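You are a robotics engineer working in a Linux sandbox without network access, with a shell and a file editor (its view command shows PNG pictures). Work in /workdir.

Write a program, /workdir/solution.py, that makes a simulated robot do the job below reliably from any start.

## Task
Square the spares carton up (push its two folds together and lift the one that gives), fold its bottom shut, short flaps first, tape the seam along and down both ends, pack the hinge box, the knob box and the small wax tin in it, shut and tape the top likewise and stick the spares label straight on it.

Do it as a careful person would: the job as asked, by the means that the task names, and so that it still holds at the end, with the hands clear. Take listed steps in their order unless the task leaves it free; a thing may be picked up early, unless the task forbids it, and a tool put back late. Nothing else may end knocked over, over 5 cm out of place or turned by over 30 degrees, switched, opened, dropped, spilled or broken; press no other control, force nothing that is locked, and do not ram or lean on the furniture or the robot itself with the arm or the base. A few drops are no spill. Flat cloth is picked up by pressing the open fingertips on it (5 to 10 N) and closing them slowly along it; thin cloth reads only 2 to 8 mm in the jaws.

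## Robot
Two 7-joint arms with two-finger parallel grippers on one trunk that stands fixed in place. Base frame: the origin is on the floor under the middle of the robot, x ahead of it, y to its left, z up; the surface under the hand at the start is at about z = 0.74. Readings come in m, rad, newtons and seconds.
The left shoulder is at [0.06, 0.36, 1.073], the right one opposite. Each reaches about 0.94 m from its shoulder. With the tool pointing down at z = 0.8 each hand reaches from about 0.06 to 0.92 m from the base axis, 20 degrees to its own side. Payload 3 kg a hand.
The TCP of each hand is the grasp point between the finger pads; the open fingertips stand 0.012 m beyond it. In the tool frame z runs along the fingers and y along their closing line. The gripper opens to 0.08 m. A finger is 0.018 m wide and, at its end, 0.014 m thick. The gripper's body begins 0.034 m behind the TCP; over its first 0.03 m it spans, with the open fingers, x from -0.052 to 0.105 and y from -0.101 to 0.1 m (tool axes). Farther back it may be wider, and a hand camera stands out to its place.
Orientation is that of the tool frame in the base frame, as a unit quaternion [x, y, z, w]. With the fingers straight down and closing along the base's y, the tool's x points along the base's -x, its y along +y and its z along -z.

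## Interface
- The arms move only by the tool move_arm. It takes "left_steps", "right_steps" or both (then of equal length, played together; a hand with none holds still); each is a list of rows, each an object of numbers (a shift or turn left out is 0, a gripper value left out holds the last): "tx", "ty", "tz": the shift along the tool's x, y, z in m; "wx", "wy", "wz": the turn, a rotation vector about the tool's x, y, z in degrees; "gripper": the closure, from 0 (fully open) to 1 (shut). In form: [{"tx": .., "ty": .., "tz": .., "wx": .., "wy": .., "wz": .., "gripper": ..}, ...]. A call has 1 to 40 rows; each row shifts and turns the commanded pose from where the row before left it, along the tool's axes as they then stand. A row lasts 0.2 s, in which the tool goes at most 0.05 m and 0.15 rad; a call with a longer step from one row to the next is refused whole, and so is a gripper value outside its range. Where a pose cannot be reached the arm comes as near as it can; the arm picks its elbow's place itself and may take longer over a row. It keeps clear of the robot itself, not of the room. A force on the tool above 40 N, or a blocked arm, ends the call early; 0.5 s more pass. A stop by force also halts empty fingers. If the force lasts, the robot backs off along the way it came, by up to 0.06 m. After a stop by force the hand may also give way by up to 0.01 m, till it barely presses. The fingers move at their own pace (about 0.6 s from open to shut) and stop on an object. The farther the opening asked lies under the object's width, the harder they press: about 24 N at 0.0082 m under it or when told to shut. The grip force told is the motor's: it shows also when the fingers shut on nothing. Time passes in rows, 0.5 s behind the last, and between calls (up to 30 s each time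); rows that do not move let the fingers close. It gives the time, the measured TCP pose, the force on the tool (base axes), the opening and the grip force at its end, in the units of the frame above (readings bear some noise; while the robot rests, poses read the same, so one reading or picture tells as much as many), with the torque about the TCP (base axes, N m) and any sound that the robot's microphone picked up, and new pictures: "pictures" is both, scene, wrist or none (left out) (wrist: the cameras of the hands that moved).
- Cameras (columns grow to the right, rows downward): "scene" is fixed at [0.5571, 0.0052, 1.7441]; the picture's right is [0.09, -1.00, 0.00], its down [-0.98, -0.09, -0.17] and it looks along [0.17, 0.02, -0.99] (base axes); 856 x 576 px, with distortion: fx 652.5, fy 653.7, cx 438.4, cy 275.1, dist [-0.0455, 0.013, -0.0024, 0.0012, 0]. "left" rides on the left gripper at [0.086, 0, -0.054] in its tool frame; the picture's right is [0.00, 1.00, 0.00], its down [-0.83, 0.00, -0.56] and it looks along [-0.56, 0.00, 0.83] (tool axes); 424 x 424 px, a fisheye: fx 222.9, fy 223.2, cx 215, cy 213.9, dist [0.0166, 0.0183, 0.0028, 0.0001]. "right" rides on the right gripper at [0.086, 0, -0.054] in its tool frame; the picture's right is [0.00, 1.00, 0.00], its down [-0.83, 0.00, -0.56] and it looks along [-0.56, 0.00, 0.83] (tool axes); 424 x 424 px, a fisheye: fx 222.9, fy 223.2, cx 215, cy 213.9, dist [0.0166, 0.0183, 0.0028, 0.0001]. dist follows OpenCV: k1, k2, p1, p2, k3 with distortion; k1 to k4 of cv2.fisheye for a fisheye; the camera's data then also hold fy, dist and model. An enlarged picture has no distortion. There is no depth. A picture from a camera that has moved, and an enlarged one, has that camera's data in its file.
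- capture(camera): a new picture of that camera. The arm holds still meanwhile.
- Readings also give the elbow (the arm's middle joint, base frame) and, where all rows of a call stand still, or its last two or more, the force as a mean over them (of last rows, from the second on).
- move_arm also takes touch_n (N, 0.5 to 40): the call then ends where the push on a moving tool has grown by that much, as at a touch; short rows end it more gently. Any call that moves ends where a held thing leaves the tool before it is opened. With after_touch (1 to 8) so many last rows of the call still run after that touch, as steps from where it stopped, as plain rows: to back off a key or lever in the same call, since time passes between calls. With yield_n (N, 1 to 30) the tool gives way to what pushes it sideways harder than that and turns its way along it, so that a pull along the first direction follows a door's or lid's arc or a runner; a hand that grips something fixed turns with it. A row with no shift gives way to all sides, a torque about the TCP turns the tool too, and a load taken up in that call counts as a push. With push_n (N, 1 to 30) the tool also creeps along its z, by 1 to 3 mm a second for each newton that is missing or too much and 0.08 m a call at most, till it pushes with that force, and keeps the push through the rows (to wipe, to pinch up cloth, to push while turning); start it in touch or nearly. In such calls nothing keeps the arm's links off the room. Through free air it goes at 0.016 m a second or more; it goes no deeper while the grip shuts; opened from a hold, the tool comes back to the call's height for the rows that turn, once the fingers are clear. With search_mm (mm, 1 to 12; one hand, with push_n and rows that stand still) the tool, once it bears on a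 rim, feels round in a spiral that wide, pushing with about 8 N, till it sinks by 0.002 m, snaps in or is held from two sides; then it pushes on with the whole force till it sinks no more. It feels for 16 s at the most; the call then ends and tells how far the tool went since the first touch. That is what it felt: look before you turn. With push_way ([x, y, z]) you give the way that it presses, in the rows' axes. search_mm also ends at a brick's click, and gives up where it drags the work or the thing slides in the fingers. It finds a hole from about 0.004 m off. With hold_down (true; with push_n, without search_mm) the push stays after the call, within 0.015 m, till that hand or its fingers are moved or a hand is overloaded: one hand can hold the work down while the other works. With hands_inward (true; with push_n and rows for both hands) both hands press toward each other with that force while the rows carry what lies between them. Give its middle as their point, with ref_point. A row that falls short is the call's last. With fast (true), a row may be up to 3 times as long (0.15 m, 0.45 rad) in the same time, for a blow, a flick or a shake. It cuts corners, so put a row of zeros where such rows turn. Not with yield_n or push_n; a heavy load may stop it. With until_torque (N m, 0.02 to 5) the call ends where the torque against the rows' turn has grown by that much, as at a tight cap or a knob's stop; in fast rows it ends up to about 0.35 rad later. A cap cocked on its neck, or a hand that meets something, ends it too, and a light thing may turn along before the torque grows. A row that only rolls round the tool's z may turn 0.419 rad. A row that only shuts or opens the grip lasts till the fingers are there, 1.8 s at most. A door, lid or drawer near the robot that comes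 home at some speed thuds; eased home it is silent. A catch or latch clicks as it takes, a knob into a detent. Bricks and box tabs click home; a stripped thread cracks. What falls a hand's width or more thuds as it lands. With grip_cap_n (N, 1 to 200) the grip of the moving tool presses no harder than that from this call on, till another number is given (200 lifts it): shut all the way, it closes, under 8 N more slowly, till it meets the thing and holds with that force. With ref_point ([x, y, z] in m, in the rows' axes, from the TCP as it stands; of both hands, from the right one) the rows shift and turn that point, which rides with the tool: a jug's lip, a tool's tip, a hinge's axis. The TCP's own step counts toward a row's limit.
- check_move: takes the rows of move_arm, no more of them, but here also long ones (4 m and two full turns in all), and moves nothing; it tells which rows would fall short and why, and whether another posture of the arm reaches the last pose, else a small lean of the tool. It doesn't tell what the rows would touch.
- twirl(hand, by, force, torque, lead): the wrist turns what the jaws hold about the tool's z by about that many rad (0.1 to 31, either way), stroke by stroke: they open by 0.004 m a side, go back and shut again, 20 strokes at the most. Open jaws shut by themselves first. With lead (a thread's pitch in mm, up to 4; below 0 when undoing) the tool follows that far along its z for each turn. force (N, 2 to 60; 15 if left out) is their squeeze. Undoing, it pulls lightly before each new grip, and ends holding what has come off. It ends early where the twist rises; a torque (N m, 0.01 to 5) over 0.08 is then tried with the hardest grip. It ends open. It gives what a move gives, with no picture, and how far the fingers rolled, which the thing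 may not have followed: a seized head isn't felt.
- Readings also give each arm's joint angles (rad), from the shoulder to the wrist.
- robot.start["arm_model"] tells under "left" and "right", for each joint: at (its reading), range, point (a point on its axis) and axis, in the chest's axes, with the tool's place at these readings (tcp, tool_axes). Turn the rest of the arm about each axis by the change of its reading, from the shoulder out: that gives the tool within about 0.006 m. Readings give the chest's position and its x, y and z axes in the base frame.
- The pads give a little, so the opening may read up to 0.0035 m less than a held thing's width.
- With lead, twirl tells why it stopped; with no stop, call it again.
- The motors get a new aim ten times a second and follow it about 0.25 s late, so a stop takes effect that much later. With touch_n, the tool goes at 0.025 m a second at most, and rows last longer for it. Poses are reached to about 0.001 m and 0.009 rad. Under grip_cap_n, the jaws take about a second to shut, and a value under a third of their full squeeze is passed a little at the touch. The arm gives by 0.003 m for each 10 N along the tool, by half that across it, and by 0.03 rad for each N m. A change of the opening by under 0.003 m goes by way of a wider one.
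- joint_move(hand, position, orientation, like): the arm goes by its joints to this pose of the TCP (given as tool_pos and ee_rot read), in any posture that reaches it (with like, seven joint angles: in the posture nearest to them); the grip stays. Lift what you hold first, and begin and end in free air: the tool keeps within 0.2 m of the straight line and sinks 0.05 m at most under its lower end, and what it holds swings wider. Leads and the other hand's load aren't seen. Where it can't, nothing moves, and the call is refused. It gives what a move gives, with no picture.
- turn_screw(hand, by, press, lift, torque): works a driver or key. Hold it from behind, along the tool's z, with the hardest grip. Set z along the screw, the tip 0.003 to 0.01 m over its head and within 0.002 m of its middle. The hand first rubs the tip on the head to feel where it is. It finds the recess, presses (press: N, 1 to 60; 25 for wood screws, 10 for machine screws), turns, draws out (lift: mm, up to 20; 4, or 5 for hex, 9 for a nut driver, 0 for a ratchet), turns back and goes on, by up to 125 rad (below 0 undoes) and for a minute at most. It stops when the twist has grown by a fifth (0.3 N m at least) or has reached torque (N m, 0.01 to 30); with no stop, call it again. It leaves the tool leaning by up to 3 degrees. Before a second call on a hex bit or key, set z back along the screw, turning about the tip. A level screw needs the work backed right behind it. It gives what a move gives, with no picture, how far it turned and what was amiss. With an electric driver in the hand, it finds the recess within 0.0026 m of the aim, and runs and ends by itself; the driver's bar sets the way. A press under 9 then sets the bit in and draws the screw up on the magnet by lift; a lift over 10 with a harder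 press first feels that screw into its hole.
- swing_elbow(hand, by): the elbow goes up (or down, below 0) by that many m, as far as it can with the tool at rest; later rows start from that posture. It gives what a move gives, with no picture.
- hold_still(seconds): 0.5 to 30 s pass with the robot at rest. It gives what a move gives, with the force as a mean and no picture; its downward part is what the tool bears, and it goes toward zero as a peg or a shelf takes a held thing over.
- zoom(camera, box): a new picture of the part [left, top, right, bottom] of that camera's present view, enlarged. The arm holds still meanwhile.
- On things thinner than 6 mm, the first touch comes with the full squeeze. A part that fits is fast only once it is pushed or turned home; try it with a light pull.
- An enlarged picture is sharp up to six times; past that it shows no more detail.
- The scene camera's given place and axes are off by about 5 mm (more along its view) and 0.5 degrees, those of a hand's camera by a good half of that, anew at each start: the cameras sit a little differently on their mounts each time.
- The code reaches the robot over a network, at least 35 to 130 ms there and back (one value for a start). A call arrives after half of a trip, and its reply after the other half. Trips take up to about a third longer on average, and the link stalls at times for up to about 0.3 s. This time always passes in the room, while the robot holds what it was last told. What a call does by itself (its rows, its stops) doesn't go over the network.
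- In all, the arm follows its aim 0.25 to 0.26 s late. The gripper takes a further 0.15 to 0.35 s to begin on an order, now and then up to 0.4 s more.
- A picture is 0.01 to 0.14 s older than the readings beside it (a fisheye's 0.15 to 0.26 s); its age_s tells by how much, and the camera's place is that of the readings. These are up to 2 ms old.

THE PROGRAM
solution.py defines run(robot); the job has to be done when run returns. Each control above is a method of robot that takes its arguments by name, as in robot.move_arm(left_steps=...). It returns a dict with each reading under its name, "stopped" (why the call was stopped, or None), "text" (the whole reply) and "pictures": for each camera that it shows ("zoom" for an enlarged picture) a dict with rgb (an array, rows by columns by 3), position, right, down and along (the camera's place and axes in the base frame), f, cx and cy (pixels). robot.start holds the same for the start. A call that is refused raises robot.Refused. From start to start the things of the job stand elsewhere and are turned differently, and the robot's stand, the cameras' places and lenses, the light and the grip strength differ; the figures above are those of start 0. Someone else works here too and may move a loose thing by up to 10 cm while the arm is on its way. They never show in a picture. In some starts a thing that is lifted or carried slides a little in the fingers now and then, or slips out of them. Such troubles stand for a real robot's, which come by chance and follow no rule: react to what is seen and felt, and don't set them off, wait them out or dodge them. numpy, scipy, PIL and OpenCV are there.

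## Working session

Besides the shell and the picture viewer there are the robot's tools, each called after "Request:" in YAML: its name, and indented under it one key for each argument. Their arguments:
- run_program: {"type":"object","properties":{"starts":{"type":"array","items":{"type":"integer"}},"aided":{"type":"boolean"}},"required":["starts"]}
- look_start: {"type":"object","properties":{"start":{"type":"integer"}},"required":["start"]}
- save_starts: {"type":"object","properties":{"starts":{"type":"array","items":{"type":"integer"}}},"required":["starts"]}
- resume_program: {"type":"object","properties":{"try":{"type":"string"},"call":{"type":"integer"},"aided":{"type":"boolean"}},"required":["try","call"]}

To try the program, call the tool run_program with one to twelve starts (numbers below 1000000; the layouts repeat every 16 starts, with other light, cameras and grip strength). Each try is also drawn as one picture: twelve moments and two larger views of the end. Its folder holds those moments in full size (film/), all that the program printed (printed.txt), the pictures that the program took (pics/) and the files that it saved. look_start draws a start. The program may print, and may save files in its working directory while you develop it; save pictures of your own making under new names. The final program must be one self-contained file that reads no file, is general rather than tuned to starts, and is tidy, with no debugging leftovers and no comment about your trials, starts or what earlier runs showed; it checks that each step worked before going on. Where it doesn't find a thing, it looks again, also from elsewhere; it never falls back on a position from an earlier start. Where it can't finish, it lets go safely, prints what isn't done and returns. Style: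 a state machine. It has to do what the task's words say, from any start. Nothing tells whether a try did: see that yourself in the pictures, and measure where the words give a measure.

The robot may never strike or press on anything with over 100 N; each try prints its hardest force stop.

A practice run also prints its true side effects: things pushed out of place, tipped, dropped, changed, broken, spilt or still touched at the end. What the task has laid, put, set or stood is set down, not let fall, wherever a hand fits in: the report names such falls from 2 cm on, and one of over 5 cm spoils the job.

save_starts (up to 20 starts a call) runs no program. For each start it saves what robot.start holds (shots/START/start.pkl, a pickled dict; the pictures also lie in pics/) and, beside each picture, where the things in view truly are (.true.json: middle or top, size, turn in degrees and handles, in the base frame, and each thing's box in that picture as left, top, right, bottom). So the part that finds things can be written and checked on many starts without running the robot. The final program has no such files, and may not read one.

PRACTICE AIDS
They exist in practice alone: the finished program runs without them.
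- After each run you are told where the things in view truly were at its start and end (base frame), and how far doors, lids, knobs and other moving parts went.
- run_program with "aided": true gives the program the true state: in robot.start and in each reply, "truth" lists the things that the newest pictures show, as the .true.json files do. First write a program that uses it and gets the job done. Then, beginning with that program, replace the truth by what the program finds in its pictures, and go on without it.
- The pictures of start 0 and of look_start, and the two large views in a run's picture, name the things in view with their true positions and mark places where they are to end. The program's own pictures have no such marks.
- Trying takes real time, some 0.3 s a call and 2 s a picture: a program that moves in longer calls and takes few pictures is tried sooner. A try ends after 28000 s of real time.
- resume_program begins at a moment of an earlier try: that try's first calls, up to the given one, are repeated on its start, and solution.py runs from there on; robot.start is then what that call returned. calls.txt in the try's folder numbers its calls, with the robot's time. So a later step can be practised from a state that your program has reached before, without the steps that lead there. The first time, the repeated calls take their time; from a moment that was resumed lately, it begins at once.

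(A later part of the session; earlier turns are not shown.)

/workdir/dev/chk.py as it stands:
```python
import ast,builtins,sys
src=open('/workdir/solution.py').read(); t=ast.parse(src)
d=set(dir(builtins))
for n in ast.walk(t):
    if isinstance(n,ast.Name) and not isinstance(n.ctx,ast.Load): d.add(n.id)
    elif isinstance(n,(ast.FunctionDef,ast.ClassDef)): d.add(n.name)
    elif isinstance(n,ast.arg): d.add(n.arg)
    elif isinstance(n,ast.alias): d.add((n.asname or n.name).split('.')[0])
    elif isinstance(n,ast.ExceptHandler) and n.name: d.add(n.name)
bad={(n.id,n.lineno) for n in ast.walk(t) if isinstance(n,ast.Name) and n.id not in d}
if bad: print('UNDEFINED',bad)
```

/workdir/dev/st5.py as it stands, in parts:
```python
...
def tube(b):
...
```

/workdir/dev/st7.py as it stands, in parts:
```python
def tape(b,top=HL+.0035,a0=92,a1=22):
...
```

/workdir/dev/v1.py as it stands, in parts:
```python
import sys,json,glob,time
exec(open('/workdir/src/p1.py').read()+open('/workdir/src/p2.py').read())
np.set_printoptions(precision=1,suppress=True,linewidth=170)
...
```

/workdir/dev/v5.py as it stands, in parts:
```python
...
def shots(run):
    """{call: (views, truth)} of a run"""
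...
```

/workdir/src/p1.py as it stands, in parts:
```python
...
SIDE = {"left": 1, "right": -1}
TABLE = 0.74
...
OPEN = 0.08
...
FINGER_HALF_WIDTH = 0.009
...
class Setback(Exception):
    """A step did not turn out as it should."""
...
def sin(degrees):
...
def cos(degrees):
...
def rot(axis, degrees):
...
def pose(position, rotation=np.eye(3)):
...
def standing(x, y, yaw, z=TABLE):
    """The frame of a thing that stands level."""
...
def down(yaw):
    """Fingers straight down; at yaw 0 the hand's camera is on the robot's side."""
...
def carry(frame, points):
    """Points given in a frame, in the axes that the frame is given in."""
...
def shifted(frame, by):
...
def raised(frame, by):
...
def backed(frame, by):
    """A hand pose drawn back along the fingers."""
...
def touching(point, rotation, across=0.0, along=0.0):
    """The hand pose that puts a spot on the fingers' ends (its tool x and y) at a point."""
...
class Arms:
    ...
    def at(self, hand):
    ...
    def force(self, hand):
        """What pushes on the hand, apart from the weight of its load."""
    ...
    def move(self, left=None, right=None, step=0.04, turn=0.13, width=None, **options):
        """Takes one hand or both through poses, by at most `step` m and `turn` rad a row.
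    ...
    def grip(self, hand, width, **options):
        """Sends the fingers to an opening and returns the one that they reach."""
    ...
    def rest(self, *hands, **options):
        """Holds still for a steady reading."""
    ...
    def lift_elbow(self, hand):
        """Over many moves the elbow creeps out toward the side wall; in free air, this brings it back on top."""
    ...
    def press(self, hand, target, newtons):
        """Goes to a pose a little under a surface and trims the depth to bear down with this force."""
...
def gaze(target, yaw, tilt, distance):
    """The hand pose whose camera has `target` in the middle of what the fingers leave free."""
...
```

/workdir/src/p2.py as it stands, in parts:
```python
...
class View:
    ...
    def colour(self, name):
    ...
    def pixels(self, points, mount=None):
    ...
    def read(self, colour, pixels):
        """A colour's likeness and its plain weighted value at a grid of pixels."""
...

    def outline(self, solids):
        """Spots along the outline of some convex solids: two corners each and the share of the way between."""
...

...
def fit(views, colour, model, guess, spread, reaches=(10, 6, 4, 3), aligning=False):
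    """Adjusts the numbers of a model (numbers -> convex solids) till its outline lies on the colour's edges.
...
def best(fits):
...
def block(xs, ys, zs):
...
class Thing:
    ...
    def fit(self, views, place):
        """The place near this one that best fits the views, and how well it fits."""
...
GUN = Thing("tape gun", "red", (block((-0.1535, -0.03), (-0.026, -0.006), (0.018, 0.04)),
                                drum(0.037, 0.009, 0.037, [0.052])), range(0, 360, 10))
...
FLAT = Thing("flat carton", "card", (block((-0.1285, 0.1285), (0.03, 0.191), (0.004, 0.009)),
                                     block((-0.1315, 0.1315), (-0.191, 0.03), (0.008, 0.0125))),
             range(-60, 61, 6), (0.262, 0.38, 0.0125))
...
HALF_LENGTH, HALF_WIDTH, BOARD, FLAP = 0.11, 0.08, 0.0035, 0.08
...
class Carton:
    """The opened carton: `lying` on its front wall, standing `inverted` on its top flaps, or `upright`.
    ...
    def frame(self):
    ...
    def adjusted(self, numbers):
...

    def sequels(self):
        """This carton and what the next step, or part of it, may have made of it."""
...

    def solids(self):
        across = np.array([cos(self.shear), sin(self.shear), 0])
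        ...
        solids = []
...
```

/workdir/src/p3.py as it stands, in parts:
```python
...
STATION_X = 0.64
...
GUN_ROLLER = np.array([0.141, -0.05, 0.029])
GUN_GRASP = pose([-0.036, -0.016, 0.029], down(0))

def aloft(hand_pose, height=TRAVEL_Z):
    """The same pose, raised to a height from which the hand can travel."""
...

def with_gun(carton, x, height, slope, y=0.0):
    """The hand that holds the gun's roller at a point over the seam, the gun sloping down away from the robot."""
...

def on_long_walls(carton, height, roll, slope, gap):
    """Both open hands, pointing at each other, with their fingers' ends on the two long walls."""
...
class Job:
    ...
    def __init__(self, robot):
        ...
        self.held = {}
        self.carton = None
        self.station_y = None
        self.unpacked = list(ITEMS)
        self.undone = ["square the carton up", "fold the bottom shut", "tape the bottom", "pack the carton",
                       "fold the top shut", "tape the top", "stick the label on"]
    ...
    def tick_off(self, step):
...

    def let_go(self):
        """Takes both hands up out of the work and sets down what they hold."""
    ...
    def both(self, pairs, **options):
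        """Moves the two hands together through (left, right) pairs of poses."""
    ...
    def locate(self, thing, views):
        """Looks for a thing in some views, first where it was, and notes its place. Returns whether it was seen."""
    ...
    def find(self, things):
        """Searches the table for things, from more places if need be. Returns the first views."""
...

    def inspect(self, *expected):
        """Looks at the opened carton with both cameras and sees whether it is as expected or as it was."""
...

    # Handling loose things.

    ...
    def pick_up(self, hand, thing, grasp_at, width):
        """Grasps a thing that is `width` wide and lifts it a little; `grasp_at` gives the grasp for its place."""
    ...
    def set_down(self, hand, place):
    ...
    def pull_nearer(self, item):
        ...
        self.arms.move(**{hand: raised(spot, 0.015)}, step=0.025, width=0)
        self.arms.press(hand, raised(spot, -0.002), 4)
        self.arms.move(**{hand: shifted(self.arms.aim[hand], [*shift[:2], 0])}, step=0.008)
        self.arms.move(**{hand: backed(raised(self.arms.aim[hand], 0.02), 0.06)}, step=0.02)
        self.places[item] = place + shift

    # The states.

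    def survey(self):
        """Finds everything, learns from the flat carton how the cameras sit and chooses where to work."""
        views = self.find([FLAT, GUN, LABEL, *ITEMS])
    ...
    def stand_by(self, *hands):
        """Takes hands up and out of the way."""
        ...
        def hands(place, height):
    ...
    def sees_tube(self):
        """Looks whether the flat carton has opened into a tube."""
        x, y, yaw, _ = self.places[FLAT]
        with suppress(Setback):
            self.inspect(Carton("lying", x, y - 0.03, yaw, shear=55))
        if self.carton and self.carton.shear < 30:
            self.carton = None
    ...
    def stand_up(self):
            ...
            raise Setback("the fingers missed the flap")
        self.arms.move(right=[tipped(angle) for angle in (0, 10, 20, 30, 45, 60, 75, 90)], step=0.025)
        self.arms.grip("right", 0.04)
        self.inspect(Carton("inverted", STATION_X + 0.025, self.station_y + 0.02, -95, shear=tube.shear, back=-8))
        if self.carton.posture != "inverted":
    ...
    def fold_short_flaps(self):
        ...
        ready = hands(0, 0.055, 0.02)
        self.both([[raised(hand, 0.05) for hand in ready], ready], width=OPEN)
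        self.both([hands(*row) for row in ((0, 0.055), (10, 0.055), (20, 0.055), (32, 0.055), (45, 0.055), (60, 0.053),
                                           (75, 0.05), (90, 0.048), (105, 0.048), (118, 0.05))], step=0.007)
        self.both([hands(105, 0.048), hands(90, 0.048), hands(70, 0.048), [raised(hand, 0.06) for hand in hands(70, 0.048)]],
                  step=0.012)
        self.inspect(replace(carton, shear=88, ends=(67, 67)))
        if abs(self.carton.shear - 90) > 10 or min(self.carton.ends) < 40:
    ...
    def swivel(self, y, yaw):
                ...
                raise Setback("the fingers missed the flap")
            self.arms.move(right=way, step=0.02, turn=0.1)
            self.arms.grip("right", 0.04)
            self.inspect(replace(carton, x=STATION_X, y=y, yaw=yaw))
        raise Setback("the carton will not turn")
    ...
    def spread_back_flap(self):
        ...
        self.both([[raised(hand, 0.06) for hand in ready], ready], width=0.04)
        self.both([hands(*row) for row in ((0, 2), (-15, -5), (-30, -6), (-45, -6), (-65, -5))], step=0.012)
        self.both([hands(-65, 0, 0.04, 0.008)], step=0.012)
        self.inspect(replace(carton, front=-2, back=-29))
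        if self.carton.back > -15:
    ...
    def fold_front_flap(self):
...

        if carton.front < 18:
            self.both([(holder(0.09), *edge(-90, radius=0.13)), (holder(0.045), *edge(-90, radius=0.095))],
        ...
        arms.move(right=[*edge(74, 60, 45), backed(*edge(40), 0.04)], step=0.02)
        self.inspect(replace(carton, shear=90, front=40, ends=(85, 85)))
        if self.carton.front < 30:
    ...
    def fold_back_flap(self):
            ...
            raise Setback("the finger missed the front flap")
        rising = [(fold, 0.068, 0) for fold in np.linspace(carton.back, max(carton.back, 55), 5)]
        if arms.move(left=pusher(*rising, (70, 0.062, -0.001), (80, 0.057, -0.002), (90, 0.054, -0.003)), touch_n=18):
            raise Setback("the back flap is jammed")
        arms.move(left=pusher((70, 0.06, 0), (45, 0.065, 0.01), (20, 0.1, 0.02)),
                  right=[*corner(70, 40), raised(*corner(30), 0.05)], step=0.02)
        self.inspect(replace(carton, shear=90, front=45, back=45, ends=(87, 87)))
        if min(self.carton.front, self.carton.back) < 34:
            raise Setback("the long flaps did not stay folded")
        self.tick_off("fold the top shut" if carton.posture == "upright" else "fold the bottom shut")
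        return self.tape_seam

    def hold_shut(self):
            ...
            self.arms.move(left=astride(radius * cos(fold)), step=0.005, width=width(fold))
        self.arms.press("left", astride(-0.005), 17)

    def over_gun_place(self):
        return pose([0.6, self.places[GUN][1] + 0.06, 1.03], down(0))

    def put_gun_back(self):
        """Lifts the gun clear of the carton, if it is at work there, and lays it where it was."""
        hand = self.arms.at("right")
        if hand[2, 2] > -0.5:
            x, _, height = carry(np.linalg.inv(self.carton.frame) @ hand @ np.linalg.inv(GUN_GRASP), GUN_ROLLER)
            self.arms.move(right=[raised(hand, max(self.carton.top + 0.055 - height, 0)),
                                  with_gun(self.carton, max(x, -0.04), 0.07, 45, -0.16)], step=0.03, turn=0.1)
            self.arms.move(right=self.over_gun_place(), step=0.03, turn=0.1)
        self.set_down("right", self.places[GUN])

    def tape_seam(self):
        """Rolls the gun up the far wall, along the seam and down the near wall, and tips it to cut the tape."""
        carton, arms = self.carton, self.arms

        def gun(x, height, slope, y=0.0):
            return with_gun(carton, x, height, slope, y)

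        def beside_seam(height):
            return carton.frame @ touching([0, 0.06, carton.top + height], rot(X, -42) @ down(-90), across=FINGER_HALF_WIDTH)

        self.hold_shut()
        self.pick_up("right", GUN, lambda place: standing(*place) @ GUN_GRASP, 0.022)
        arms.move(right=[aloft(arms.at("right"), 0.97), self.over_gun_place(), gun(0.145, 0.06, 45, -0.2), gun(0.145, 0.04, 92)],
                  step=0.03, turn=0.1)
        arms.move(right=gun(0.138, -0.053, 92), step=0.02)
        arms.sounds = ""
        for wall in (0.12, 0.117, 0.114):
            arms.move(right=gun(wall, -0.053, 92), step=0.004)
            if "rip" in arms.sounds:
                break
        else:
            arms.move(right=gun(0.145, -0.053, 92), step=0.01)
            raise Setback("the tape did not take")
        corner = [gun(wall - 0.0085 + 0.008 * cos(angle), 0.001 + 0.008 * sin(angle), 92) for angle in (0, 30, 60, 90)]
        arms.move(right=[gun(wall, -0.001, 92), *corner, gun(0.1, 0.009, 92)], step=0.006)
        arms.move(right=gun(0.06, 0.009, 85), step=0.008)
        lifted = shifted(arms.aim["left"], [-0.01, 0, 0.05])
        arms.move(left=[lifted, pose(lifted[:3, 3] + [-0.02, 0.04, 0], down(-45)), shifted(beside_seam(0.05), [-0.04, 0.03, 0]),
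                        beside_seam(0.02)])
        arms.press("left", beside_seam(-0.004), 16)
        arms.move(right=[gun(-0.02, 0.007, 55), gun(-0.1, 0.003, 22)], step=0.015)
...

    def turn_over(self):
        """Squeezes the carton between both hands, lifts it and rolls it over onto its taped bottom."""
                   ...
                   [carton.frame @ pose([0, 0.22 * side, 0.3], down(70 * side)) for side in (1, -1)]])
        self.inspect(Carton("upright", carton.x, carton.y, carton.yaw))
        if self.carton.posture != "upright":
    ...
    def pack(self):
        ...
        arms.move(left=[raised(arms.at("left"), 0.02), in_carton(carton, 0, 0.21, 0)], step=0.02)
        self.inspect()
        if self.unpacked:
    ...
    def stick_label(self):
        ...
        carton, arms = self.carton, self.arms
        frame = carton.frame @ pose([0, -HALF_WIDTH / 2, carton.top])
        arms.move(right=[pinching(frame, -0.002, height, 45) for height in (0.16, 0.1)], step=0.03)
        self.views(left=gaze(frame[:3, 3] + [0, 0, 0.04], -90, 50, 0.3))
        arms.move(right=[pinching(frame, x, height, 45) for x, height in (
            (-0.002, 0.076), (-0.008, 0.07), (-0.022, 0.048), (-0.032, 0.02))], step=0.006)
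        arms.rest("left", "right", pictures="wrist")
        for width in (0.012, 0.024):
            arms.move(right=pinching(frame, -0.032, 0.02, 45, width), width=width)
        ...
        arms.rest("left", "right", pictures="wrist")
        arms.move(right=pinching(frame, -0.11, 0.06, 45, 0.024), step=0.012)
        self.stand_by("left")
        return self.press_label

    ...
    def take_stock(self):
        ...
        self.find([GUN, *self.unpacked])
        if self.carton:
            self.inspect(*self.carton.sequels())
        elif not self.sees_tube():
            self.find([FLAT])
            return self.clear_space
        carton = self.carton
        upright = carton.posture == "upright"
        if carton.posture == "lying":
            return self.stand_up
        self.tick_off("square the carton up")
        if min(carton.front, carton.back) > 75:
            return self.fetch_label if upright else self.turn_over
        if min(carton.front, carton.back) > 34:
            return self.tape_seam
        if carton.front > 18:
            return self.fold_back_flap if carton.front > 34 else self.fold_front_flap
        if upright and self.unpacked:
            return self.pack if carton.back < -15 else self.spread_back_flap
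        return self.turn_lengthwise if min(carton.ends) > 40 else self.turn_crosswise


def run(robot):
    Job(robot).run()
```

```bash
cd /workdir; python3 - <<'EOF'
import re
p='/workdir/src/p2.py'; s=open(p).read()
a=s.index("    def sequels(self):"); b=s.index("    def solids(self):")
s=s[:a]+s[b:]
s=s.rstrip("\n")+'''

    def taped(self, views):
        """The share of the seam that has tape across it, which is of a warmer colour than the board beside it."""
        spots = carry(self.frame, block(np.linspace(-0.1, 0.1, 41), (-0.055, -0.008, 0.008, 0.055), [self.top]))
        warmth = np.mean([view.warmth(spots.reshape(-1, 4, 3)) for view in views], 0)
        return np.mean(warmth[:, 1:3].min(1) > np.median(warmth[:, ::3]) + 0.15)
'''
s=s.replace('''    def outline(self, solids):''','''    def warmth(self, points):
        """How much redder than blue a grid of points looks."""
        rgb = cv2.remap(self.rgb, self.pixels(points).astype(np.float32), None, cv2.INTER_LINEAR) + 6
        return np.log(rgb[..., 0] / rgb[..., 2])

    def outline(self, solids):''')
open(p,'w').write(s)

p='/workdir/src/p3.py'; s=open(p).read()
def sub(a,b,n=1):
    global s
    assert s.count(a)>=1,a
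    s=s.replace(a,b) if n==0 else s.replace(a,b,n)
def cut(a,b,new):
    global s
    i=s.index(a); j=s.index(b,i); s=s[:i]+new+s[j:]
cut("def with_gun(","def on_long_walls",'''def with_gun(carton, roller, x, height, slope, y):
    """The hand that holds the gun's roller at a point over the seam, the gun sloping down away from the robot."""
    forward, up = cos(slope) * X - sin(slope) * Z, sin(slope) * X + cos(slope) * Z
    rotation = np.column_stack([forward, up, np.cross(forward, up)])
    return carton.frame @ pose([x, y, carton.top + height] - rotation @ roller, rotation) @ GUN_GRASP


''')
sub("        self.carton = None\n        self.station_y","        self.carton = None\n        self.prospect = None\n        self.roller = GUN_ROLLER\n        self.station_y")
cut("    def inspect(self","    # Handling loose things",'''    def inspect(self):
        """Looks at the opened carton with both cameras and sees whether it is as in prospect or still as it was."""
        guesses = [guess for guess in (self.prospect, self.carton) if guess]
        middle = [guesses[0].x, guesses[0].y, TABLE + 0.7 * guesses[0].long_hinge]
        for swing in (60, 35):
            views = self.views(**{hand: [aloft(self.arms.at(hand)), gaze(middle, -swing * side, 27, 0.42)]
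                                  for hand, side in SIDE.items()})
            for hand in SIDE:
                self.arms.lift_elbow(hand)
            carton, score = best(guess.fit(views) for guess in guesses)
            for guess, x, y in product(guesses, (0, -0.06, 0.06), (0, -0.06, 0.06)):
                if score < 0.65:
                    carton, score = best([(carton, score), replace(guess, x=guess.x + x, y=guess.y + y).fit(views)])
            moved = (replace(guess, x=carton.x, y=carton.y, yaw=carton.yaw) for guess in guesses)
            carton, score = best([(carton, score), *(guess.fit(views) for guess in moved)])
            # Shut and bottom up, it has the outline of an open one that is upright: the tape tells them apart.
            if carton.posture == "inverted" and self.is_done("tape the bottom") and carton.taped(views) < 0.5:
                carton, score = Carton("upright", carton.x, carton.y, carton.yaw).fit(views)
            if score > 0.5:
                self.carton, self.prospect = carton, None
                return views
        raise Setback("the carton is not as it should be")

''')
sub("    def let_go(self):",'''    def is_done(self, step):
        return step not in self.undone

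    @property
    def face(self):
        """Which face of the carton is uppermost."""
        return "top" if self.carton.posture == "upright" else "bottom"

    def let_go(self):''')
sub('''        with suppress(Setback):
            self.inspect(Carton("lying", x, y - 0.03, yaw, shear=55))
''','''        self.prospect = Carton("lying", x, y - 0.03, yaw, shear=55)
        with suppress(Setback):
            self.inspect()
''')
sub('''        self.arms.move(right=[tipped(angle)''','''        self.prospect = Carton("inverted", STATION_X + 0.025, self.station_y + 0.02, -95, shear=tube.shear, back=-8)
        self.arms.move(right=[tipped(angle)''')
sub('''self.inspect(Carton("inverted", STATION_X + 0.025, self.station_y + 0.02, -95, shear=tube.shear, back=-8))''','self.inspect()')
sub('''ready], width=OPEN)
''','''ready], width=OPEN)
        self.prospect = replace(carton, shear=88, ends=(67, 67))
''')
sub("self.inspect(replace(carton, shear=88, ends=(67, 67)))","self.inspect()")
sub('''            self.arms.move(right=way, step=0.02, turn=0.1)''','''            self.prospect = replace(carton, x=STATION_X, y=y, yaw=yaw)
            self.arms.move(right=way, step=0.02, turn=0.1)''')
sub("self.inspect(replace(carton, x=STATION_X, y=y, yaw=yaw))","self.inspect()")
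sub('''        self.both([hands(*row) for row in ((0, 2)''','''        self.prospect = replace(carton, front=-2, back=-29)
        self.both([hands(*row) for row in ((0, 2)''')
sub("self.inspect(replace(carton, front=-2, back=-29))","self.inspect()")
sub('''        if carton.front < 18:''','''        self.prospect = replace(carton, shear=90, front=40, ends=(85, 85))
        if carton.front < 12:''')
sub("self.inspect(replace(carton, shear=90, front=40, ends=(85, 85)))","self.inspect()")
sub('''        rising = [''','''        self.prospect = replace(carton, shear=90, front=48, back=44, ends=(88, 88))
        rising = [''')
sub('''        arms.move(left=pusher((70, 0.06, 0)''','''        arms.grip("right", width + 0.008)
        arms.move(left=pusher((70, 0.06, 0)''')
sub("self.inspect(replace(carton, shear=90, front=45, back=45, ends=(87, 87)))","self.inspect()")
sub('''        self.tick_off("fold the top shut" if carton.posture == "upright" else "fold the bottom shut")
        return self.tape_seam
''','''        return self.hold_shut
''')
sub('''        self.arms.press("left", astride(-0.005), 17)
''','''        self.arms.press("left", astride(-0.005), 17)
        if abs(self.arms.at("left")[2, 3] - astride(0)[2, 3]) > 0.008 or self.arms.force("left")[2] < 8:
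            raise Setback("the flaps are not shut under the fingers")
        self.tick_off(f"fold the {self.face} shut")
        return self.fetch_gun

    def gun(self, x, height, slope, y=0.0):
        return with_gun(self.carton, self.roller, x, height, slope, y)

    def roller_place(self):
        """Where the roller is, from the middle of the seam."""
        gun = np.linalg.inv(self.carton.frame) @ self.arms.at("right") @ np.linalg.inv(GUN_GRASP)
        return carry(gun, self.roller) - self.carton.top * Z
''')
cut("    def put_gun_back(self):","    def turn_over(self):",'''    def put_gun_back(self):
        """Lifts the gun clear of the carton, if it is at work there, and lays it where it was."""
        hand = self.arms.at("right")
        if hand[2, 2] > -0.5:
            x, _, height = self.roller_place()
            clear = shifted(hand, [0.02 * np.sign(x) * (height < 0), 0, 0])
            self.arms.move(right=[clear, raised(clear, max(0.055 - height, 0)), self.gun(max(x, -0.04), 0.07, 45, -0.16)],
                           step=0.03, turn=0.1)
            self.arms.move(right=self.over_gun_place(), step=0.03, turn=0.1)
        self.set_down("right", self.places[GUN])

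    def fetch_gun(self):
        """Takes up the tape gun and feels with its roller for the carton's top and its far wall."""
        arms, gun = self.arms, self.gun
        self.roller = GUN_ROLLER
        self.pick_up("right", GUN, lambda place: standing(*place) @ GUN_GRASP, 0.022)
        arms.move(right=[aloft(arms.at("right"), 0.97), self.over_gun_place(), gun(0.145, 0.06, 45, -0.2),
                         gun(0.13, 0.05, 92), gun(0.09, 0.035, 92)], step=0.03, turn=0.1)
        if not arms.move(right=gun(0.09, -0.015, 92), step=0.002, touch_n=2):
            raise Setback("the roller does not reach the carton's top")
        self.roller = self.roller + (self.roller_place()[2] - ROLLER_RADIUS) * X
        arms.move(right=[gun(0.09, 0.03, 92), gun(0.15, 0.03, 92), gun(0.145, -TAPE_END, 92)], step=0.02)
        if not arms.move(right=gun(0.1, -TAPE_END, 92), step=0.002, touch_n=2):
            raise Setback("the roller does not reach the carton's far wall")
        self.roller = self.roller - (self.roller_place()[0] - HALF_LENGTH - BOARD - ROLLER_RADIUS) * Y
        if np.linalg.norm(self.roller - GUN_ROLLER) > 0.02:
            raise Setback("the gun has shifted in the fingers")
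        return self.run_tape

    def run_tape(self):
        """Rolls the gun up the far wall, along the seam and down the near wall, and tips it to cut the tape."""
        carton, arms, gun = self.carton, self.arms, self.gun

        def beside_seam(height):
            return carton.frame @ touching([0, 0.06, carton.top + height], rot(X, -42) @ down(-90), across=FINGER_HALF_WIDTH)

        def roll(step, *way):
            """Rolls along a way and listens for the tape, which has to run all the time without tearing."""
            arms.sounds = ""
            arms.move(right=[gun(*spot) for spot in way], step=step)
            if "snap" in arms.sounds or "rip" not in arms.sounds:
                flaws.append(way)

        flaws = []
        arms.move(right=[gun(0.117, -TAPE_END, 92), gun(0.117, -0.042, 92)], step=0.003)
        roll(0.005, (0.117, -0.004, 92))
        roll(0.005, (0.114, 0.004, 92), (0.11, 0.0085, 92), (0.106, 0.0105, 92), (0.1, 0.0095, 92), (0.092, 0.0075, 92),
             (0.06, 0.007, 85))
        lifted = shifted(arms.aim["left"], [-0.01, 0, 0.05])
        arms.move(left=[lifted, pose(lifted[:3, 3] + [-0.02, 0.04, 0], down(-45)), shifted(beside_seam(0.05), [-0.04, 0.03, 0]),
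                        beside_seam(0.02)])
        arms.press("left", beside_seam(-0.004), 16)
        roll(0.012, (-0.02, 0.004, 55), (-0.1, 0.001, 22))
        roll(0.004, (-0.115, 0.001, 22), (-0.124, 0, 22), (-0.13, -0.004, 22), (-0.13, -0.009, 22), (-0.124, -0.013, 22),
             (-0.117, -0.016, 22), (-0.117, -0.022, 22))
        roll(0.005, (-0.117, -TAPE_END, 22))
        arms.sounds = ""
        for slope in (40, 50, 56, 62, 70):
            if "snap" not in arms.sounds and arms.force("right")[2] < 8:
                arms.move(right=gun(-0.118 - 0.00045 * max(slope - 50, 0), -TAPE_END, slope), step=0.008)
        cut = "snap" in arms.sounds
        self.prospect = replace(carton, front=90, back=90, ends=(90, 90))
        arms.move(right=shifted(arms.aim["right"], [-0.04, 0, 0]), step=0.008)
        arms.move(right=gun(-0.16, 0.06, 55), left=shifted(arms.aim["left"], [0, 0.04, 0.1]))
        self.put_gun_back()
        views = self.inspect()
        if flaws or not cut:
            raise Setback("the tape did not run in one piece")
        if min(self.carton.front, self.carton.back) < 75 or self.carton.taped(views) < 0.95:
            raise Setback("the tape does not cover the seam")
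        self.tick_off(f"tape the {self.face}")
        return self.fetch_label if self.face == "top" else self.turn_over

''')
sub("GUN_GRASP = ","ROLLER_RADIUS = 0.012\nTAPE_END = 0.056\nGUN_GRASP = ")
sub('''self.inspect(Carton("upright", carton.x, carton.y, carton.yaw))''','self.inspect()')
cut("        if self.carton:\n            self.inspect(*self","\n\ndef run(robot)",'''        if self.carton:
            self.inspect()
        elif not self.sees_tube():
            self.find([FLAT])
            return self.clear_space
        carton = self.carton
        if carton.posture == "lying":
            return self.stand_up
        self.tick_off("square the carton up")
        if self.is_done(f"tape the {self.face}"):
            return self.fetch_label if self.face == "top" else self.turn_over
        if carton.front > 34:
            return self.hold_shut if carton.back > 34 else self.fold_back_flap
        if carton.front > 12:
            return self.fold_front_flap
        if self.face == "top" and self.unpacked:
            return self.pack if carton.back < -15 else self.spread_back_flap
        return self.turn_lengthwise if min(carton.ends) > 40 else self.turn_crosswise
''')
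# pulling: firmer, and checked
sub("self.arms.press(hand, raised(spot, -0.002), 4)","self.arms.press(hand, raised(spot, -0.002), 7)")
sub('''        self.places[item] = place + shift
''','''        self.places[item] = place + shift
        if not self.locate(item, self.views(**{hand: backed(spot, 0.13)}, width=OPEN)):
            raise Setback(f"the {item.name} is not where it was")
        if np.linalg.norm(self.places[item] - place, axis=0) and np.linalg.norm((self.places[item] - place)[:2]) < 0.006:
            raise Setback(f"the {item.name} will not slide")
'''.replace("np.linalg.norm(self.places[item] - place, axis=0) and ",""))
sub("frame = carton.frame @ pose([0, -HALF_WIDTH / 2, carton.top])\n        arms.move(right=[pinching","frame = carton.frame @ pose([-0.007, -HALF_WIDTH / 2, carton.top])\n        arms.move(right=[pinching")
open(p,'w').write(s)
EOF
cat > dev/v10.py <<'EOF'
from v7 import *
for run in sys.argv[1:]:
    S=shots(run); rows=list(map(ast.literal_eval,open(f'/workdir/runs/{run}/states.txt'))); o=''
    for r in rows:
        c=dict((a[1],b) for a,b in r[2][1])['carton']
        if c[0]!='C': continue
        c=Carton(c[1],0,0,0).adjusted(c[2])
        if r[1] in ('turn_over','fetch_label') or (r[1]=='spread_back_flap' and c.posture=='upright'):
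            n=max(k for k in S if k<=r[0]); V=S[n][0]
            if r[1]=='spread_back_flap': c=Carton('inverted',c.x,c.y,c.yaw,c.shear,90,90,(90,90))
            spots = carry(c.frame, block(np.linspace(-0.1, 0.1, 41), (-0.055, -0.008, 0.008, 0.055), [c.top]))
            w=np.mean([v.warmth(spots.reshape(-1,4,3)) for v in V],0)
            o+=f' {r[1][:6]}@{r[0]} {c.taped(V):.2f} ({np.median(w[:,1:3]):.2f}/{np.median(w[:,::3]):.2f})'
    print(run,o)
EOF
cd dev; head -12 v1.py; python3 v10.py 030_start3 036_start205 036_start208 036_start213 041_start219 041_start213 2>&1 | tail
```

```text
import sys,json,glob,time
exec(open('/workdir/src/p1.py').read()+open('/workdir/src/p2.py').read())
np.set_printoptions(precision=1,suppress=True,linewidth=170)
def load(f,mount=None,width=.08):
    p=json.load(open(f+'.json')); p['rgb']=cv2.imread(f+'.png')[:,:,::-1].copy(); h=f.split('_')[-1]
    return View(h,p,np.zeros(6) if mount is None else mount[h],width)
def err(p,t,per=360): return np.r_[(p[:2]-t[:2])*1000,wrap(p[2]-t[2],per)]
def draw(v,colour,solids,reach=3,s=2,crop=None):
    im=cv2.resize(v.picture['rgb'],None,fx=s,fy=s,interpolation=cv2.INTER_CUBIC); f,g,sh=v.outline(solids); c=np.concatenate(solids)
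    px=v.pixels(c[f]+sh*(c[g]-c[f]))
    for p in px: cv2.circle(im,tuple(np.int32((p+.5)*s)),1,(255,0,255),-1)
    for p in v.match(colour,solids,reach).edges: cv2.circle(im,tuple(np.int32((p+.5)*s)),1,(0,255,0),-1)
030_start3  turn_o@114 1.00 (1.11/0.46) turn_o@117 1.00 (1.11/0.46) spread@128 0.00 (0.54/0.55) fetch_@252 1.00 (1.15/0.47)
036_start205  turn_o@142 1.00 (1.30/0.53) spread@153 0.00 (0.52/0.54)
036_start208  turn_o@181 1.00 (1.34/0.55) spread@192 0.00 (0.61/0.62) fetch_@322 1.00 (1.34/0.56)
036_start213  turn_o@151 0.88 (1.21/0.57) spread@162 0.00 (0.67/0.67) fetch_@315 1.00 (1.29/0.58)
Traceback (most recent call last):
  File "/workdir/dev/v10.py", line 13, in <module>
    o+=f' {r[1][:6]}@{r[0]} {c.taped(V):.2f} ({np.median(w[:,1:3]):.2f}/{np.median(w[:,::3]):.2f})'
                             ~~~~~~~^^^
  File "<string>", line 572, in taped
IndexError: invalid index to scalar variable.
```

```bash
cd /workdir; python3 - <<'EOF'
p='/workdir/src/p2.py'; s=open(p).read()
s=s.replace("np.median(warmth[:, ::3]) + 0.15","np.median(warmth[:, ::3]) + 0.25"); open(p,'w').write(s)
p='/workdir/src/p3.py'; s=open(p).read()
s=s.replace('        arms.rest("left", "right", pictures="wrist")\n','')
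s=s.replace("        self.views(left=gaze(frame[:3, 3] + [0, 0, 0.04], -90, 50, 0.3))\n","")
s=s.replace('''0.024), step=0.012)
        self.stand_by("left")
''','''0.024), step=0.012)
''')
open(p,'w').write(s)
EOF
python3 dev/b.py
```

```text
(no output)
```

Request:
run_program:
  starts: [226,228,230,231,234]
  aided: true

```text
start 226: the program ran to its end; ended at 1111 s after 433 calls; force stops 0; side effects: none; picture: runs/042_start226/film.png
truly, at the start (base frame, m): spares carton middle [0.637, 0.246, 0.742], turned -79.0 degrees; hinge box middle [0.819, 0.532, 0.755], turned 165.0 degrees; spares carton inside top [0.593, 0.238, 0.823], turned -79.0 degrees; knob box middle [0.64, 0.465, 0.758], turned 95.0 degrees; small wax tin middle [0.909, 0.137, 0.757], turned 179.0 degrees; spares label middle [0.787, -0.238, 0.815], turned -95.0 degrees; spares carton back wall middle [0.666, 0.089, 0.751], turned to 178.0 degrees (shut 90.0, open 0.0); spares carton back bottom flap middle [0.576, 0.072, 0.751], turned to 0.0 degrees (shut 90.0, open 0.0); spares carton back top flap middle [0.756, 0.106, 0.751], turned to 0.0 degrees (shut 90.0, open 0.0); label feeder middle [0.813, -0.24, 0.777], turned -95.0 degrees; red tape gun middle [0.65, -0.315, 0.769], turned 94.0 degrees; spares carton front bottom flap middle [0.547, 0.229, 0.742], turned to 0.0 degrees (shut 90.0, open 0.0); spares carton left wall middle [0.631, 0.276, 0.748], turned to 2.0 degrees (shut 90.0, open 0.0); spares carton front top flap middle [0.726, 0.263, 0.742], turned to 0.0 degrees (shut 90.0, open 0.0); spares carton left bottom flap middle [0.545, 0.26, 0.748], turned to 0.0 degrees (shut 90.0, open 0.0); spares carton left top flap middle [0.717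, 0.292, 0.748], turned to 0.0 degrees (shut 90.0, open 0.0)
truly, at the end (base frame, m): spares carton middle [0.556, -0.015, 0.792], turned -177.0 degrees; spares label middle [0.787, -0.238, 0.815], turned -95.0 degrees; spares carton back top flap middle [0.543, 0.107, 0.844], turned to 88.1 degrees (shut 90.0, open 0.0); spares carton front top flap middle [0.554, 0.025, 0.845], turned to 87.9 degrees (shut 90.0, open 0.0); spares carton right top flap middle [0.477, 0.064, 0.839], turned to 89.7 degrees (shut 90.0, open 0.0); spares carton back wall middle [0.541, 0.148, 0.792], turned to 92.4 degrees (shut 90.0, open 0.0); spares carton left top flap middle [0.619, 0.068, 0.839], turned to 89.7 degrees (shut 90.0, open 0.0); spares carton right wall middle [0.437, 0.06, 0.792], turned to 87.6 degrees (shut 90.0, open 0.0); spares carton left wall middle [0.66, 0.072, 0.792], turned to 87.6 degrees (shut 90.0, open 0.0); red tape gun middle [0.639, -0.296, 0.769], turned 98.0 degrees
truly, parts that move: spares carton back wall turns from 90 (shut) to 0 (open) degrees: 178 at the start, 45 to 178 on the way, 92.4 at the end; spares carton back bottom flap turns from 90 (shut) to 0 (open) degrees: 0 at the start, -63.2 to 90.3 on the way, 90 at the end; spares carton back top flap turns from 90 (shut) to 0 (open) degrees: 0 at the start, -62 to 90.3 on the way, 88.1 at the end; spares carton front bottom flap turns from 90 (shut) to 0 (open) degrees: 0 at the start, -9.5 to 90.3 on the way, 90 at the end; spares carton left wall turns from 90 (shut) to 0 (open) degrees: 2 at the start, 2 to 135 on the way, 87.6 at the end; spares carton front top flap turns from 90 (shut) to 0 (open) degrees: 0 at the start, -9.9 to 90.3 on the way, 87.9 at the end; spares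 carton left bottom flap turns from 90 (shut) to 0 (open) degrees: 0 at the start, 0 to 124.9 on the way, 89.7 at the end; spares carton left top flap turns from 90 (shut) to 0 (open) degrees: 0 at the start, -1.4 to 127.3 on the way, 89.7 at the end
run_tape: the tape did not run in one piece
run_tape: the tape did not run in one piece
run_tape: the tape did not run in one piece
run_tape: the tape did not run in one piece
Not done: tape the top, stick the label on.

start 228: the program ran to its end; ended at 607 s after 238 calls; force stops 0; side effects: sp carton on the floor; picture: runs/042_start228/film.png
truly, at the start (base frame, m): spares carton middle [0.725, 0.113, 0.742], turned -102.0 degrees; hinge box middle [0.773, 0.31, 0.755], turned 36.0 degrees; spares carton inside top [0.681, 0.123, 0.823], turned -102.0 degrees; knob box middle [0.664, 0.305, 0.758], turned 88.0 degrees; small wax tin middle [0.919, 0.23, 0.757], turned 129.0 degrees; spares label middle [0.844, -0.282, 0.815], turned -99.0 degrees; spares carton right bottom flap middle [0.6, -0.054, 0.745], turned to -0.0 degrees (shut 90.0, open 0.0); spares carton left bottom flap middle [0.646, 0.161, 0.748], turned to 0.0 degrees (shut 90.0, open 0.0); spares carton back bottom flap middle [0.602, -0.024, 0.751], turned to 0.0 degrees (shut 90.0, open 0.0); spares carton front bottom flap middle [0.636, 0.133, 0.742], turned to 0.0 degrees (shut 90.0, open 0.0); spares carton back wall middle [0.691, -0.043, 0.751], turned to 178.0 degrees (shut 90.0, open 0.0); spares carton left wall middle [0.731, 0.143, 0.748], turned to 2.0 degrees (shut 90.0, open 0.0); spares carton back top flap middle [0.781, -0.062, 0.751], turned to 0.0 degrees (shut 90.0, open 0.0); red tape gun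 middle [0.696, -0.385, 0.769], turned 80.0 degrees; label feeder middle [0.87, -0.286, 0.777], turned -99.0 degrees; spares carton left top flap middle [0.817, 0.124, 0.748], turned to 0.0 degrees (shut 90.0, open 0.0)
truly, at the end (base frame, m): spares carton middle [0.326, -0.031, 0.114], turned -95.0 degrees; hinge box middle [0.796, 0.331, 0.755], turned 38.0 degrees; knob box middle [0.646, 0.357, 0.758], turned 93.0 degrees; small wax tin middle [0.769, 0.455, 0.757], turned 145.0 degrees; spares label middle [0.844, -0.282, 0.815], turned -99.0 degrees
truly, parts that move: spares carton right bottom flap turns from 90 (shut) to 0 (open) degrees: -0 at the start, -0 to 125.2 on the way, 89.7 at the end; spares carton left bottom flap turns from 90 (shut) to 0 (open) degrees: 0 at the start, 0 to 131 on the way, 89.8 at the end; spares carton back bottom flap turns from 90 (shut) to 0 (open) degrees: 0 at the start, -64.1 to 90.3 on the way, 90.1 at the end; spares carton front bottom flap turns from 90 (shut) to 0 (open) degrees: 0 at the start, -8.4 to 90.3 on the way, 89.9 at the end; spares carton back wall turns from 90 (shut) to 0 (open) degrees: 178 at the start, 45 to 178 on the way, 90.7 at the end; spares carton left wall turns from 90 (shut) to 0 (open) degrees: 2 at the start, 2 to 135 on the way, 89.3 at the end; spares carton back top flap turns from 90 (shut) to 0 (open) degrees: 0 at the start, -0.3 to 3.9 on the way, 0.8 at the end; spares carton left top flap turns from 90 (shut) to 0 (open) degrees: 0 at the start, -1.1 to 0 on the way, -0.9 at the end
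run_tape: the tape did not run in one piece
run_tape: the carton is not as it should be
take_stock: the carton is not as it should be
take_stock: the carton is not as it should be
take_stock: the carton is not as it should be
take_stock: the carton is not as it should be
Not done: tape the bottom, pack the carton, fold the top shut, tape the top, stick the label on.

start 230: the program ran to its end; ended at 385 s after 170 calls; force stops 0; side effects: none; picture: runs/042_start230/film.png
truly, at the start (base frame, m): hinge box middle [0.748, 0.357, 0.755], turned 94.0 degrees; spares carton inside top [0.681, 0.062, 0.823], turned -103.0 degrees; knob box middle [0.737, 0.23, 0.758], turned -12.0 degrees; small wax tin middle [0.896, 0.216, 0.757], turned 48.0 degrees; spares label middle [0.913, -0.335, 0.815], turned -75.0 degrees; spares carton back bottom flap middle [0.598, -0.083, 0.751], turned to 0.0 degrees (shut 90.0, open 0.0); spares carton back wall middle [0.687, -0.104, 0.751], turned to 178.0 degrees (shut 90.0, open 0.0); spares carton left bottom flap middle [0.646, 0.101, 0.748], turned to 0.0 degrees (shut 90.0, open 0.0); spares carton front bottom flap middle [0.636, 0.073, 0.742], turned to 0.0 degrees (shut 90.0, open 0.0); spares carton back top flap middle [0.776, -0.125, 0.751], turned to 0.0 degrees (shut 90.0, open 0.0); spares carton left wall middle [0.731, 0.081, 0.748], turned to 2.0 degrees (shut 90.0, open 0.0); red tape gun middle [0.748, -0.384, 0.769], turned 82.0 degrees; spares carton front top flap middle [0.813, 0.03, 0.742], turned to 0.0 degrees (shut 90.0, open 0.0)
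truly, at the end (base frame, m): spares carton middle [0.637, -0.084, 0.871], turned 0.0 degrees; hinge box middle [0.748, 0.357, 0.755], turned 94.0 degrees; knob box middle [0.618, 0.335, 0.758], turned -5.0 degrees; small wax tin middle [0.646, 0.462, 0.757], turned 67.0 degrees; spares label middle [0.913, -0.335, 0.815], turned -75.0 degrees; spares carton front bottom flap middle [0.636, -0.052, 0.947], turned to 53.1 degrees (shut 90.0, open 0.0); spares carton back bottom flap middle [0.642, 0.047, 0.947], turned to 53.1 degrees (shut 90.0, open 0.0); spares carton left bottom flap middle [0.568, -0.005, 0.919], turned to 88.8 degrees (shut 90.0, open 0.0); spares carton right bottom flap middle [0.71, 0.0, 0.919], turned to 88.8 degrees (shut 90.0, open 0.0); spares carton left wall middle [0.527, -0.003, 0.871], turned to 87.6 degrees (shut 90.0, open 0.0); spares carton back wall middle [0.642, 0.079, 0.871], turned to 92.4 degrees (shut 90.0, open 0.0); spares carton right wall middle [0.751, -0.002, 0.871], turned to 87.6 degrees (shut 90.0, open 0.0); spares carton left top flap middle [0.526, -0.003, 0.784], turned to -1.2 degrees (shut 90.0, open 0.0); spares carton front top flap middle [0.637, -0.083, 0.78], turned to 1.4 degrees (shut 90.0, open 0.0); spares carton back top flap middle [0.642, 0.078, 0.78], turned to 1.2 degrees (shut 90.0, open 0.0); red tape gun middle [0.803, -0.389, 0.769], turned 112.0 degrees
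truly, parts that move: spares carton back bottom flap turns from 90 (shut) to 0 (open) degrees: 0 at the start, -61.8 to 90.3 on the way, 53.1 at the end; spares carton back wall turns from 90 (shut) to 0 (open) degrees: 178 at the start, 45 to 178 on the way, 92.4 at the end; spares carton left bottom flap turns from 90 (shut) to 0 (open) degrees: 0 at the start, 0 to 127.6 on the way, 88.8 at the end; spares carton front bottom flap turns from 90 (shut) to 0 (open) degrees: 0 at the start, -9.2 to 90.3 on the way, 53.1 at the end; spares carton back top flap turns from 90 (shut) to 0 (open) degrees: 0 at the start, -0.5 to 4.1 on the way, 1.2 at the end; spares carton left wall turns from 90 (shut) to 0 (open) degrees: 2 at the start, 2 to 135 on the way, 87.6 at the end; spares carton front top flap turns from 90 (shut) to 0 (open) degrees: 0 at the start, -0.9 to 2.9 on the way, 1.4 at the end; spares carton left top flap turns from 90 (shut) to 0 (open) degrees: 0 at the start, -1.4 to 0 on the way, -1.2 at the end
fetch_gun: the arm stopped in row 3 (right hand): the held thing left the tool; the commanded pose is now the measured one
fetch_gun: the fingers came down on something by the tape gun
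fetch_gun: the fingers came down on something by the tape gun
fetch_gun: the fingers came down on something by the tape gun
Not done: tape the bottom, pack the carton, fold the top shut, tape the top, stick the label on.

start 231: the program ran to its end; ended at 1119 s after 422 calls; force stops 0; side effects: none; picture: runs/042_start231/film.png
truly, at the start (base frame, m): spares carton middle [0.674, 0.093, 0.742], turned -84.0 degrees; hinge box middle [0.602, 0.423, 0.755], turned -70.0 degrees; spares carton inside top [0.629, 0.088, 0.823], turned -84.0 degrees; knob box middle [0.7, 0.307, 0.758], turned -149.0 degrees; small wax tin middle [0.777, 0.436, 0.757], turned -105.0 degrees; spares label middle [0.825, -0.278, 0.815], turned -61.0 degrees; spares carton left bottom flap middle [0.583, 0.113, 0.748], turned to 0.0 degrees (shut 90.0, open 0.0); spares carton left wall middle [0.67, 0.123, 0.748], turned to 2.0 degrees (shut 90.0, open 0.0); spares carton back bottom flap middle [0.601, -0.076, 0.751], turned to 0.0 degrees (shut 90.0, open 0.0); spares carton right bottom flap middle [0.608, -0.106, 0.745], turned to -0.0 degrees (shut 90.0, open 0.0); spares carton front bottom flap middle [0.583, 0.083, 0.742], turned to 0.0 degrees (shut 90.0, open 0.0); spares carton left top flap middle [0.757, 0.132, 0.748], turned to 0.0 degrees (shut 90.0, open 0.0); spares carton back wall middle [0.692, -0.066, 0.751], turned to 178.0 degrees (shut 90.0, open 0.0); spares carton front top flap middle [0.764, 0.103, 0.742], turned to 0.0 degrees (shut 90.0, open 0.0); spares carton right wall middle [0.695, -0.096, 0.745], turned to 2.0 degrees (shut 90.0, open 0.0)
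truly, at the end (base frame, m): spares carton middle [0.606, -0.057, 0.792], turned -172.0 degrees; spares label middle [0.825, -0.278, 0.815], turned -61.0 degrees; spares carton back top flap middle [0.587, 0.065, 0.843], turned to 89.6 degrees (shut 90.0, open 0.0); spares carton front top flap middle [0.6, -0.016, 0.844], turned to 89.1 degrees (shut 90.0, open 0.0); spares carton right top flap middle [0.523, 0.015, 0.839], turned to 89.7 degrees (shut 90.0, open 0.0); spares carton back wall middle [0.581, 0.105, 0.792], turned to 90.8 degrees (shut 90.0, open 0.0); spares carton right wall middle [0.483, 0.009, 0.792], turned to 89.2 degrees (shut 90.0, open 0.0); spares carton front bottom flap middle [0.6, -0.016, 0.742], turned to 90.0 degrees (shut 90.0, open 0.0); red tape gun middle [0.615, -0.331, 0.769], turned 88.0 degrees
truly, parts that move: spares carton left bottom flap turns from 90 (shut) to 0 (open) degrees: 0 at the start, 0 to 126.8 on the way, 89.7 at the end; spares carton left wall turns from 90 (shut) to 0 (open) degrees: 2 at the start, 2 to 135 on the way, 89.2 at the end; spares carton back bottom flap turns from 90 (shut) to 0 (open) degrees: 0 at the start, -62.2 to 90.3 on the way, 90 at the end; spares carton right bottom flap turns from 90 (shut) to 0 (open) degrees: -0 at the start, -0 to 128.4 on the way, 89.7 at the end; spares carton front bottom flap turns from 90 (shut) to 0 (open) degrees: 0 at the start, -9.7 to 90.3 on the way, 90 at the end; spares carton left top flap turns from 90 (shut) to 0 (open) degrees: 0 at the start, -1.5 to 126.3 on the way, 89.7 at the end; spares carton back wall turns from 90 (shut) to 0 (open) degrees: 178 at the start, 45 to 178 on the way, 90.8 at the end; spares carton front top flap turns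 from 90 (shut) to 0 (open) degrees: 0 at the start, -10.9 to 90.3 on the way, 89.1 at the end
fold_back_flap: the arm stopped in row 3 (right hand): the held thing left the tool; the commanded pose is now the measured one
run_tape: the tape did not run in one piece
run_tape: the tape did not run in one piece
run_tape: the tape did not run in one piece
run_tape: the tape did not run in one piece
Not done: tape the top, stick the label on.

start 234: the program ran to its end; ended at 554 s after 221 calls; force stops 0; side effects: sp carton on the floor; picture: runs/042_start234/film.png
truly, at the start (base frame, m): spares carton middle [0.746, -0.039, 0.742], turned -96.0 degrees; hinge box middle [0.821, 0.309, 0.755], turned -148.0 degrees; spares carton inside top [0.701, -0.034, 0.823], turned -96.0 degrees; knob box middle [0.654, 0.216, 0.758], turned -137.0 degrees; small wax tin middle [0.759, 0.197, 0.757], turned -66.0 degrees; spares label middle [0.786, -0.421, 0.815], turned -72.0 degrees; spares carton back bottom flap middle [0.637, -0.188, 0.751], turned to 0.0 degrees (shut 90.0, open 0.0); spares carton back wall middle [0.728, -0.198, 0.751], turned to 178.0 degrees (shut 90.0, open 0.0); spares carton back top flap middle [0.819, -0.208, 0.751], turned to 0.0 degrees (shut 90.0, open 0.0); spares carton front bottom flap middle [0.655, -0.029, 0.742], turned to 0.0 degrees (shut 90.0, open 0.0); red tape gun middle [0.619, -0.496, 0.769], turned 79.0 degrees; label feeder middle [0.81, -0.413, 0.777], turned -72.0 degrees; spares carton left bottom flap middle [0.662, 0.001, 0.748], turned to 0.0 degrees (shut 90.0, open 0.0); spares carton left wall middle [0.749, -0.009, 0.748], turned to 2.0 degrees (shut 90.0, open 0.0); spares carton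 front top flap middle [0.837, -0.049, 0.742], turned to 0.0 degrees (shut 90.0, open 0.0); spares carton left top flap middle [0.836, -0.019, 0.748], turned to 0.0 degrees (shut 90.0, open 0.0)
truly, at the end (base frame, m): spares carton middle [0.291, -0.199, 0.147], turned 7.0 degrees; hinge box middle [0.821, 0.309, 0.755], turned -148.0 degrees; spares carton inside top [0.248, -0.117, 0.159], turned 7.0 degrees; knob box middle [0.646, 0.255, 0.758], turned -133.0 degrees; small wax tin middle [0.718, 0.381, 0.757], turned -50.0 degrees; spares label middle [0.786, -0.421, 0.815], turned -72.0 degrees
truly, parts that move: spares carton back bottom flap turns from 90 (shut) to 0 (open) degrees: 0 at the start, -31.5 to 90.3 on the way, 90.3 at the end; spares carton back wall turns from 90 (shut) to 0 (open) degrees: 178 at the start, 45 to 178 on the way, 92.4 at the end; spares carton back top flap turns from 90 (shut) to 0 (open) degrees: 0 at the start, -1 to 4 on the way, -0.9 at the end; spares carton front bottom flap turns from 90 (shut) to 0 (open) degrees: 0 at the start, -1.3 to 90.3 on the way, 90.2 at the end; spares carton left bottom flap turns from 90 (shut) to 0 (open) degrees: 0 at the start, 0 to 129.5 on the way, 90 at the end; spares carton left wall turns from 90 (shut) to 0 (open) degrees: 2 at the start, 2 to 135 on the way, 87.6 at the end; spares carton front top flap turns from 90 (shut) to 0 (open) degrees: 0 at the start, -0.7 to 7.3 on the way, 2 at the end; spares carton left top flap turns from 90 (shut) to 0 (open) degrees: 0 at the start, -1.3 to 0 on the way, -1.1 at the end
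run_tape: the tape did not run in one piece
run_tape: the carton is not as it should be
take_stock: the carton is not as it should be
take_stock: the carton is not as it should be
take_stock: the carton is not as it should be
take_stock: the carton is not as it should be
Not done: tape the bottom, pack the carton, fold the top shut, tape the top, stick the label on.
```

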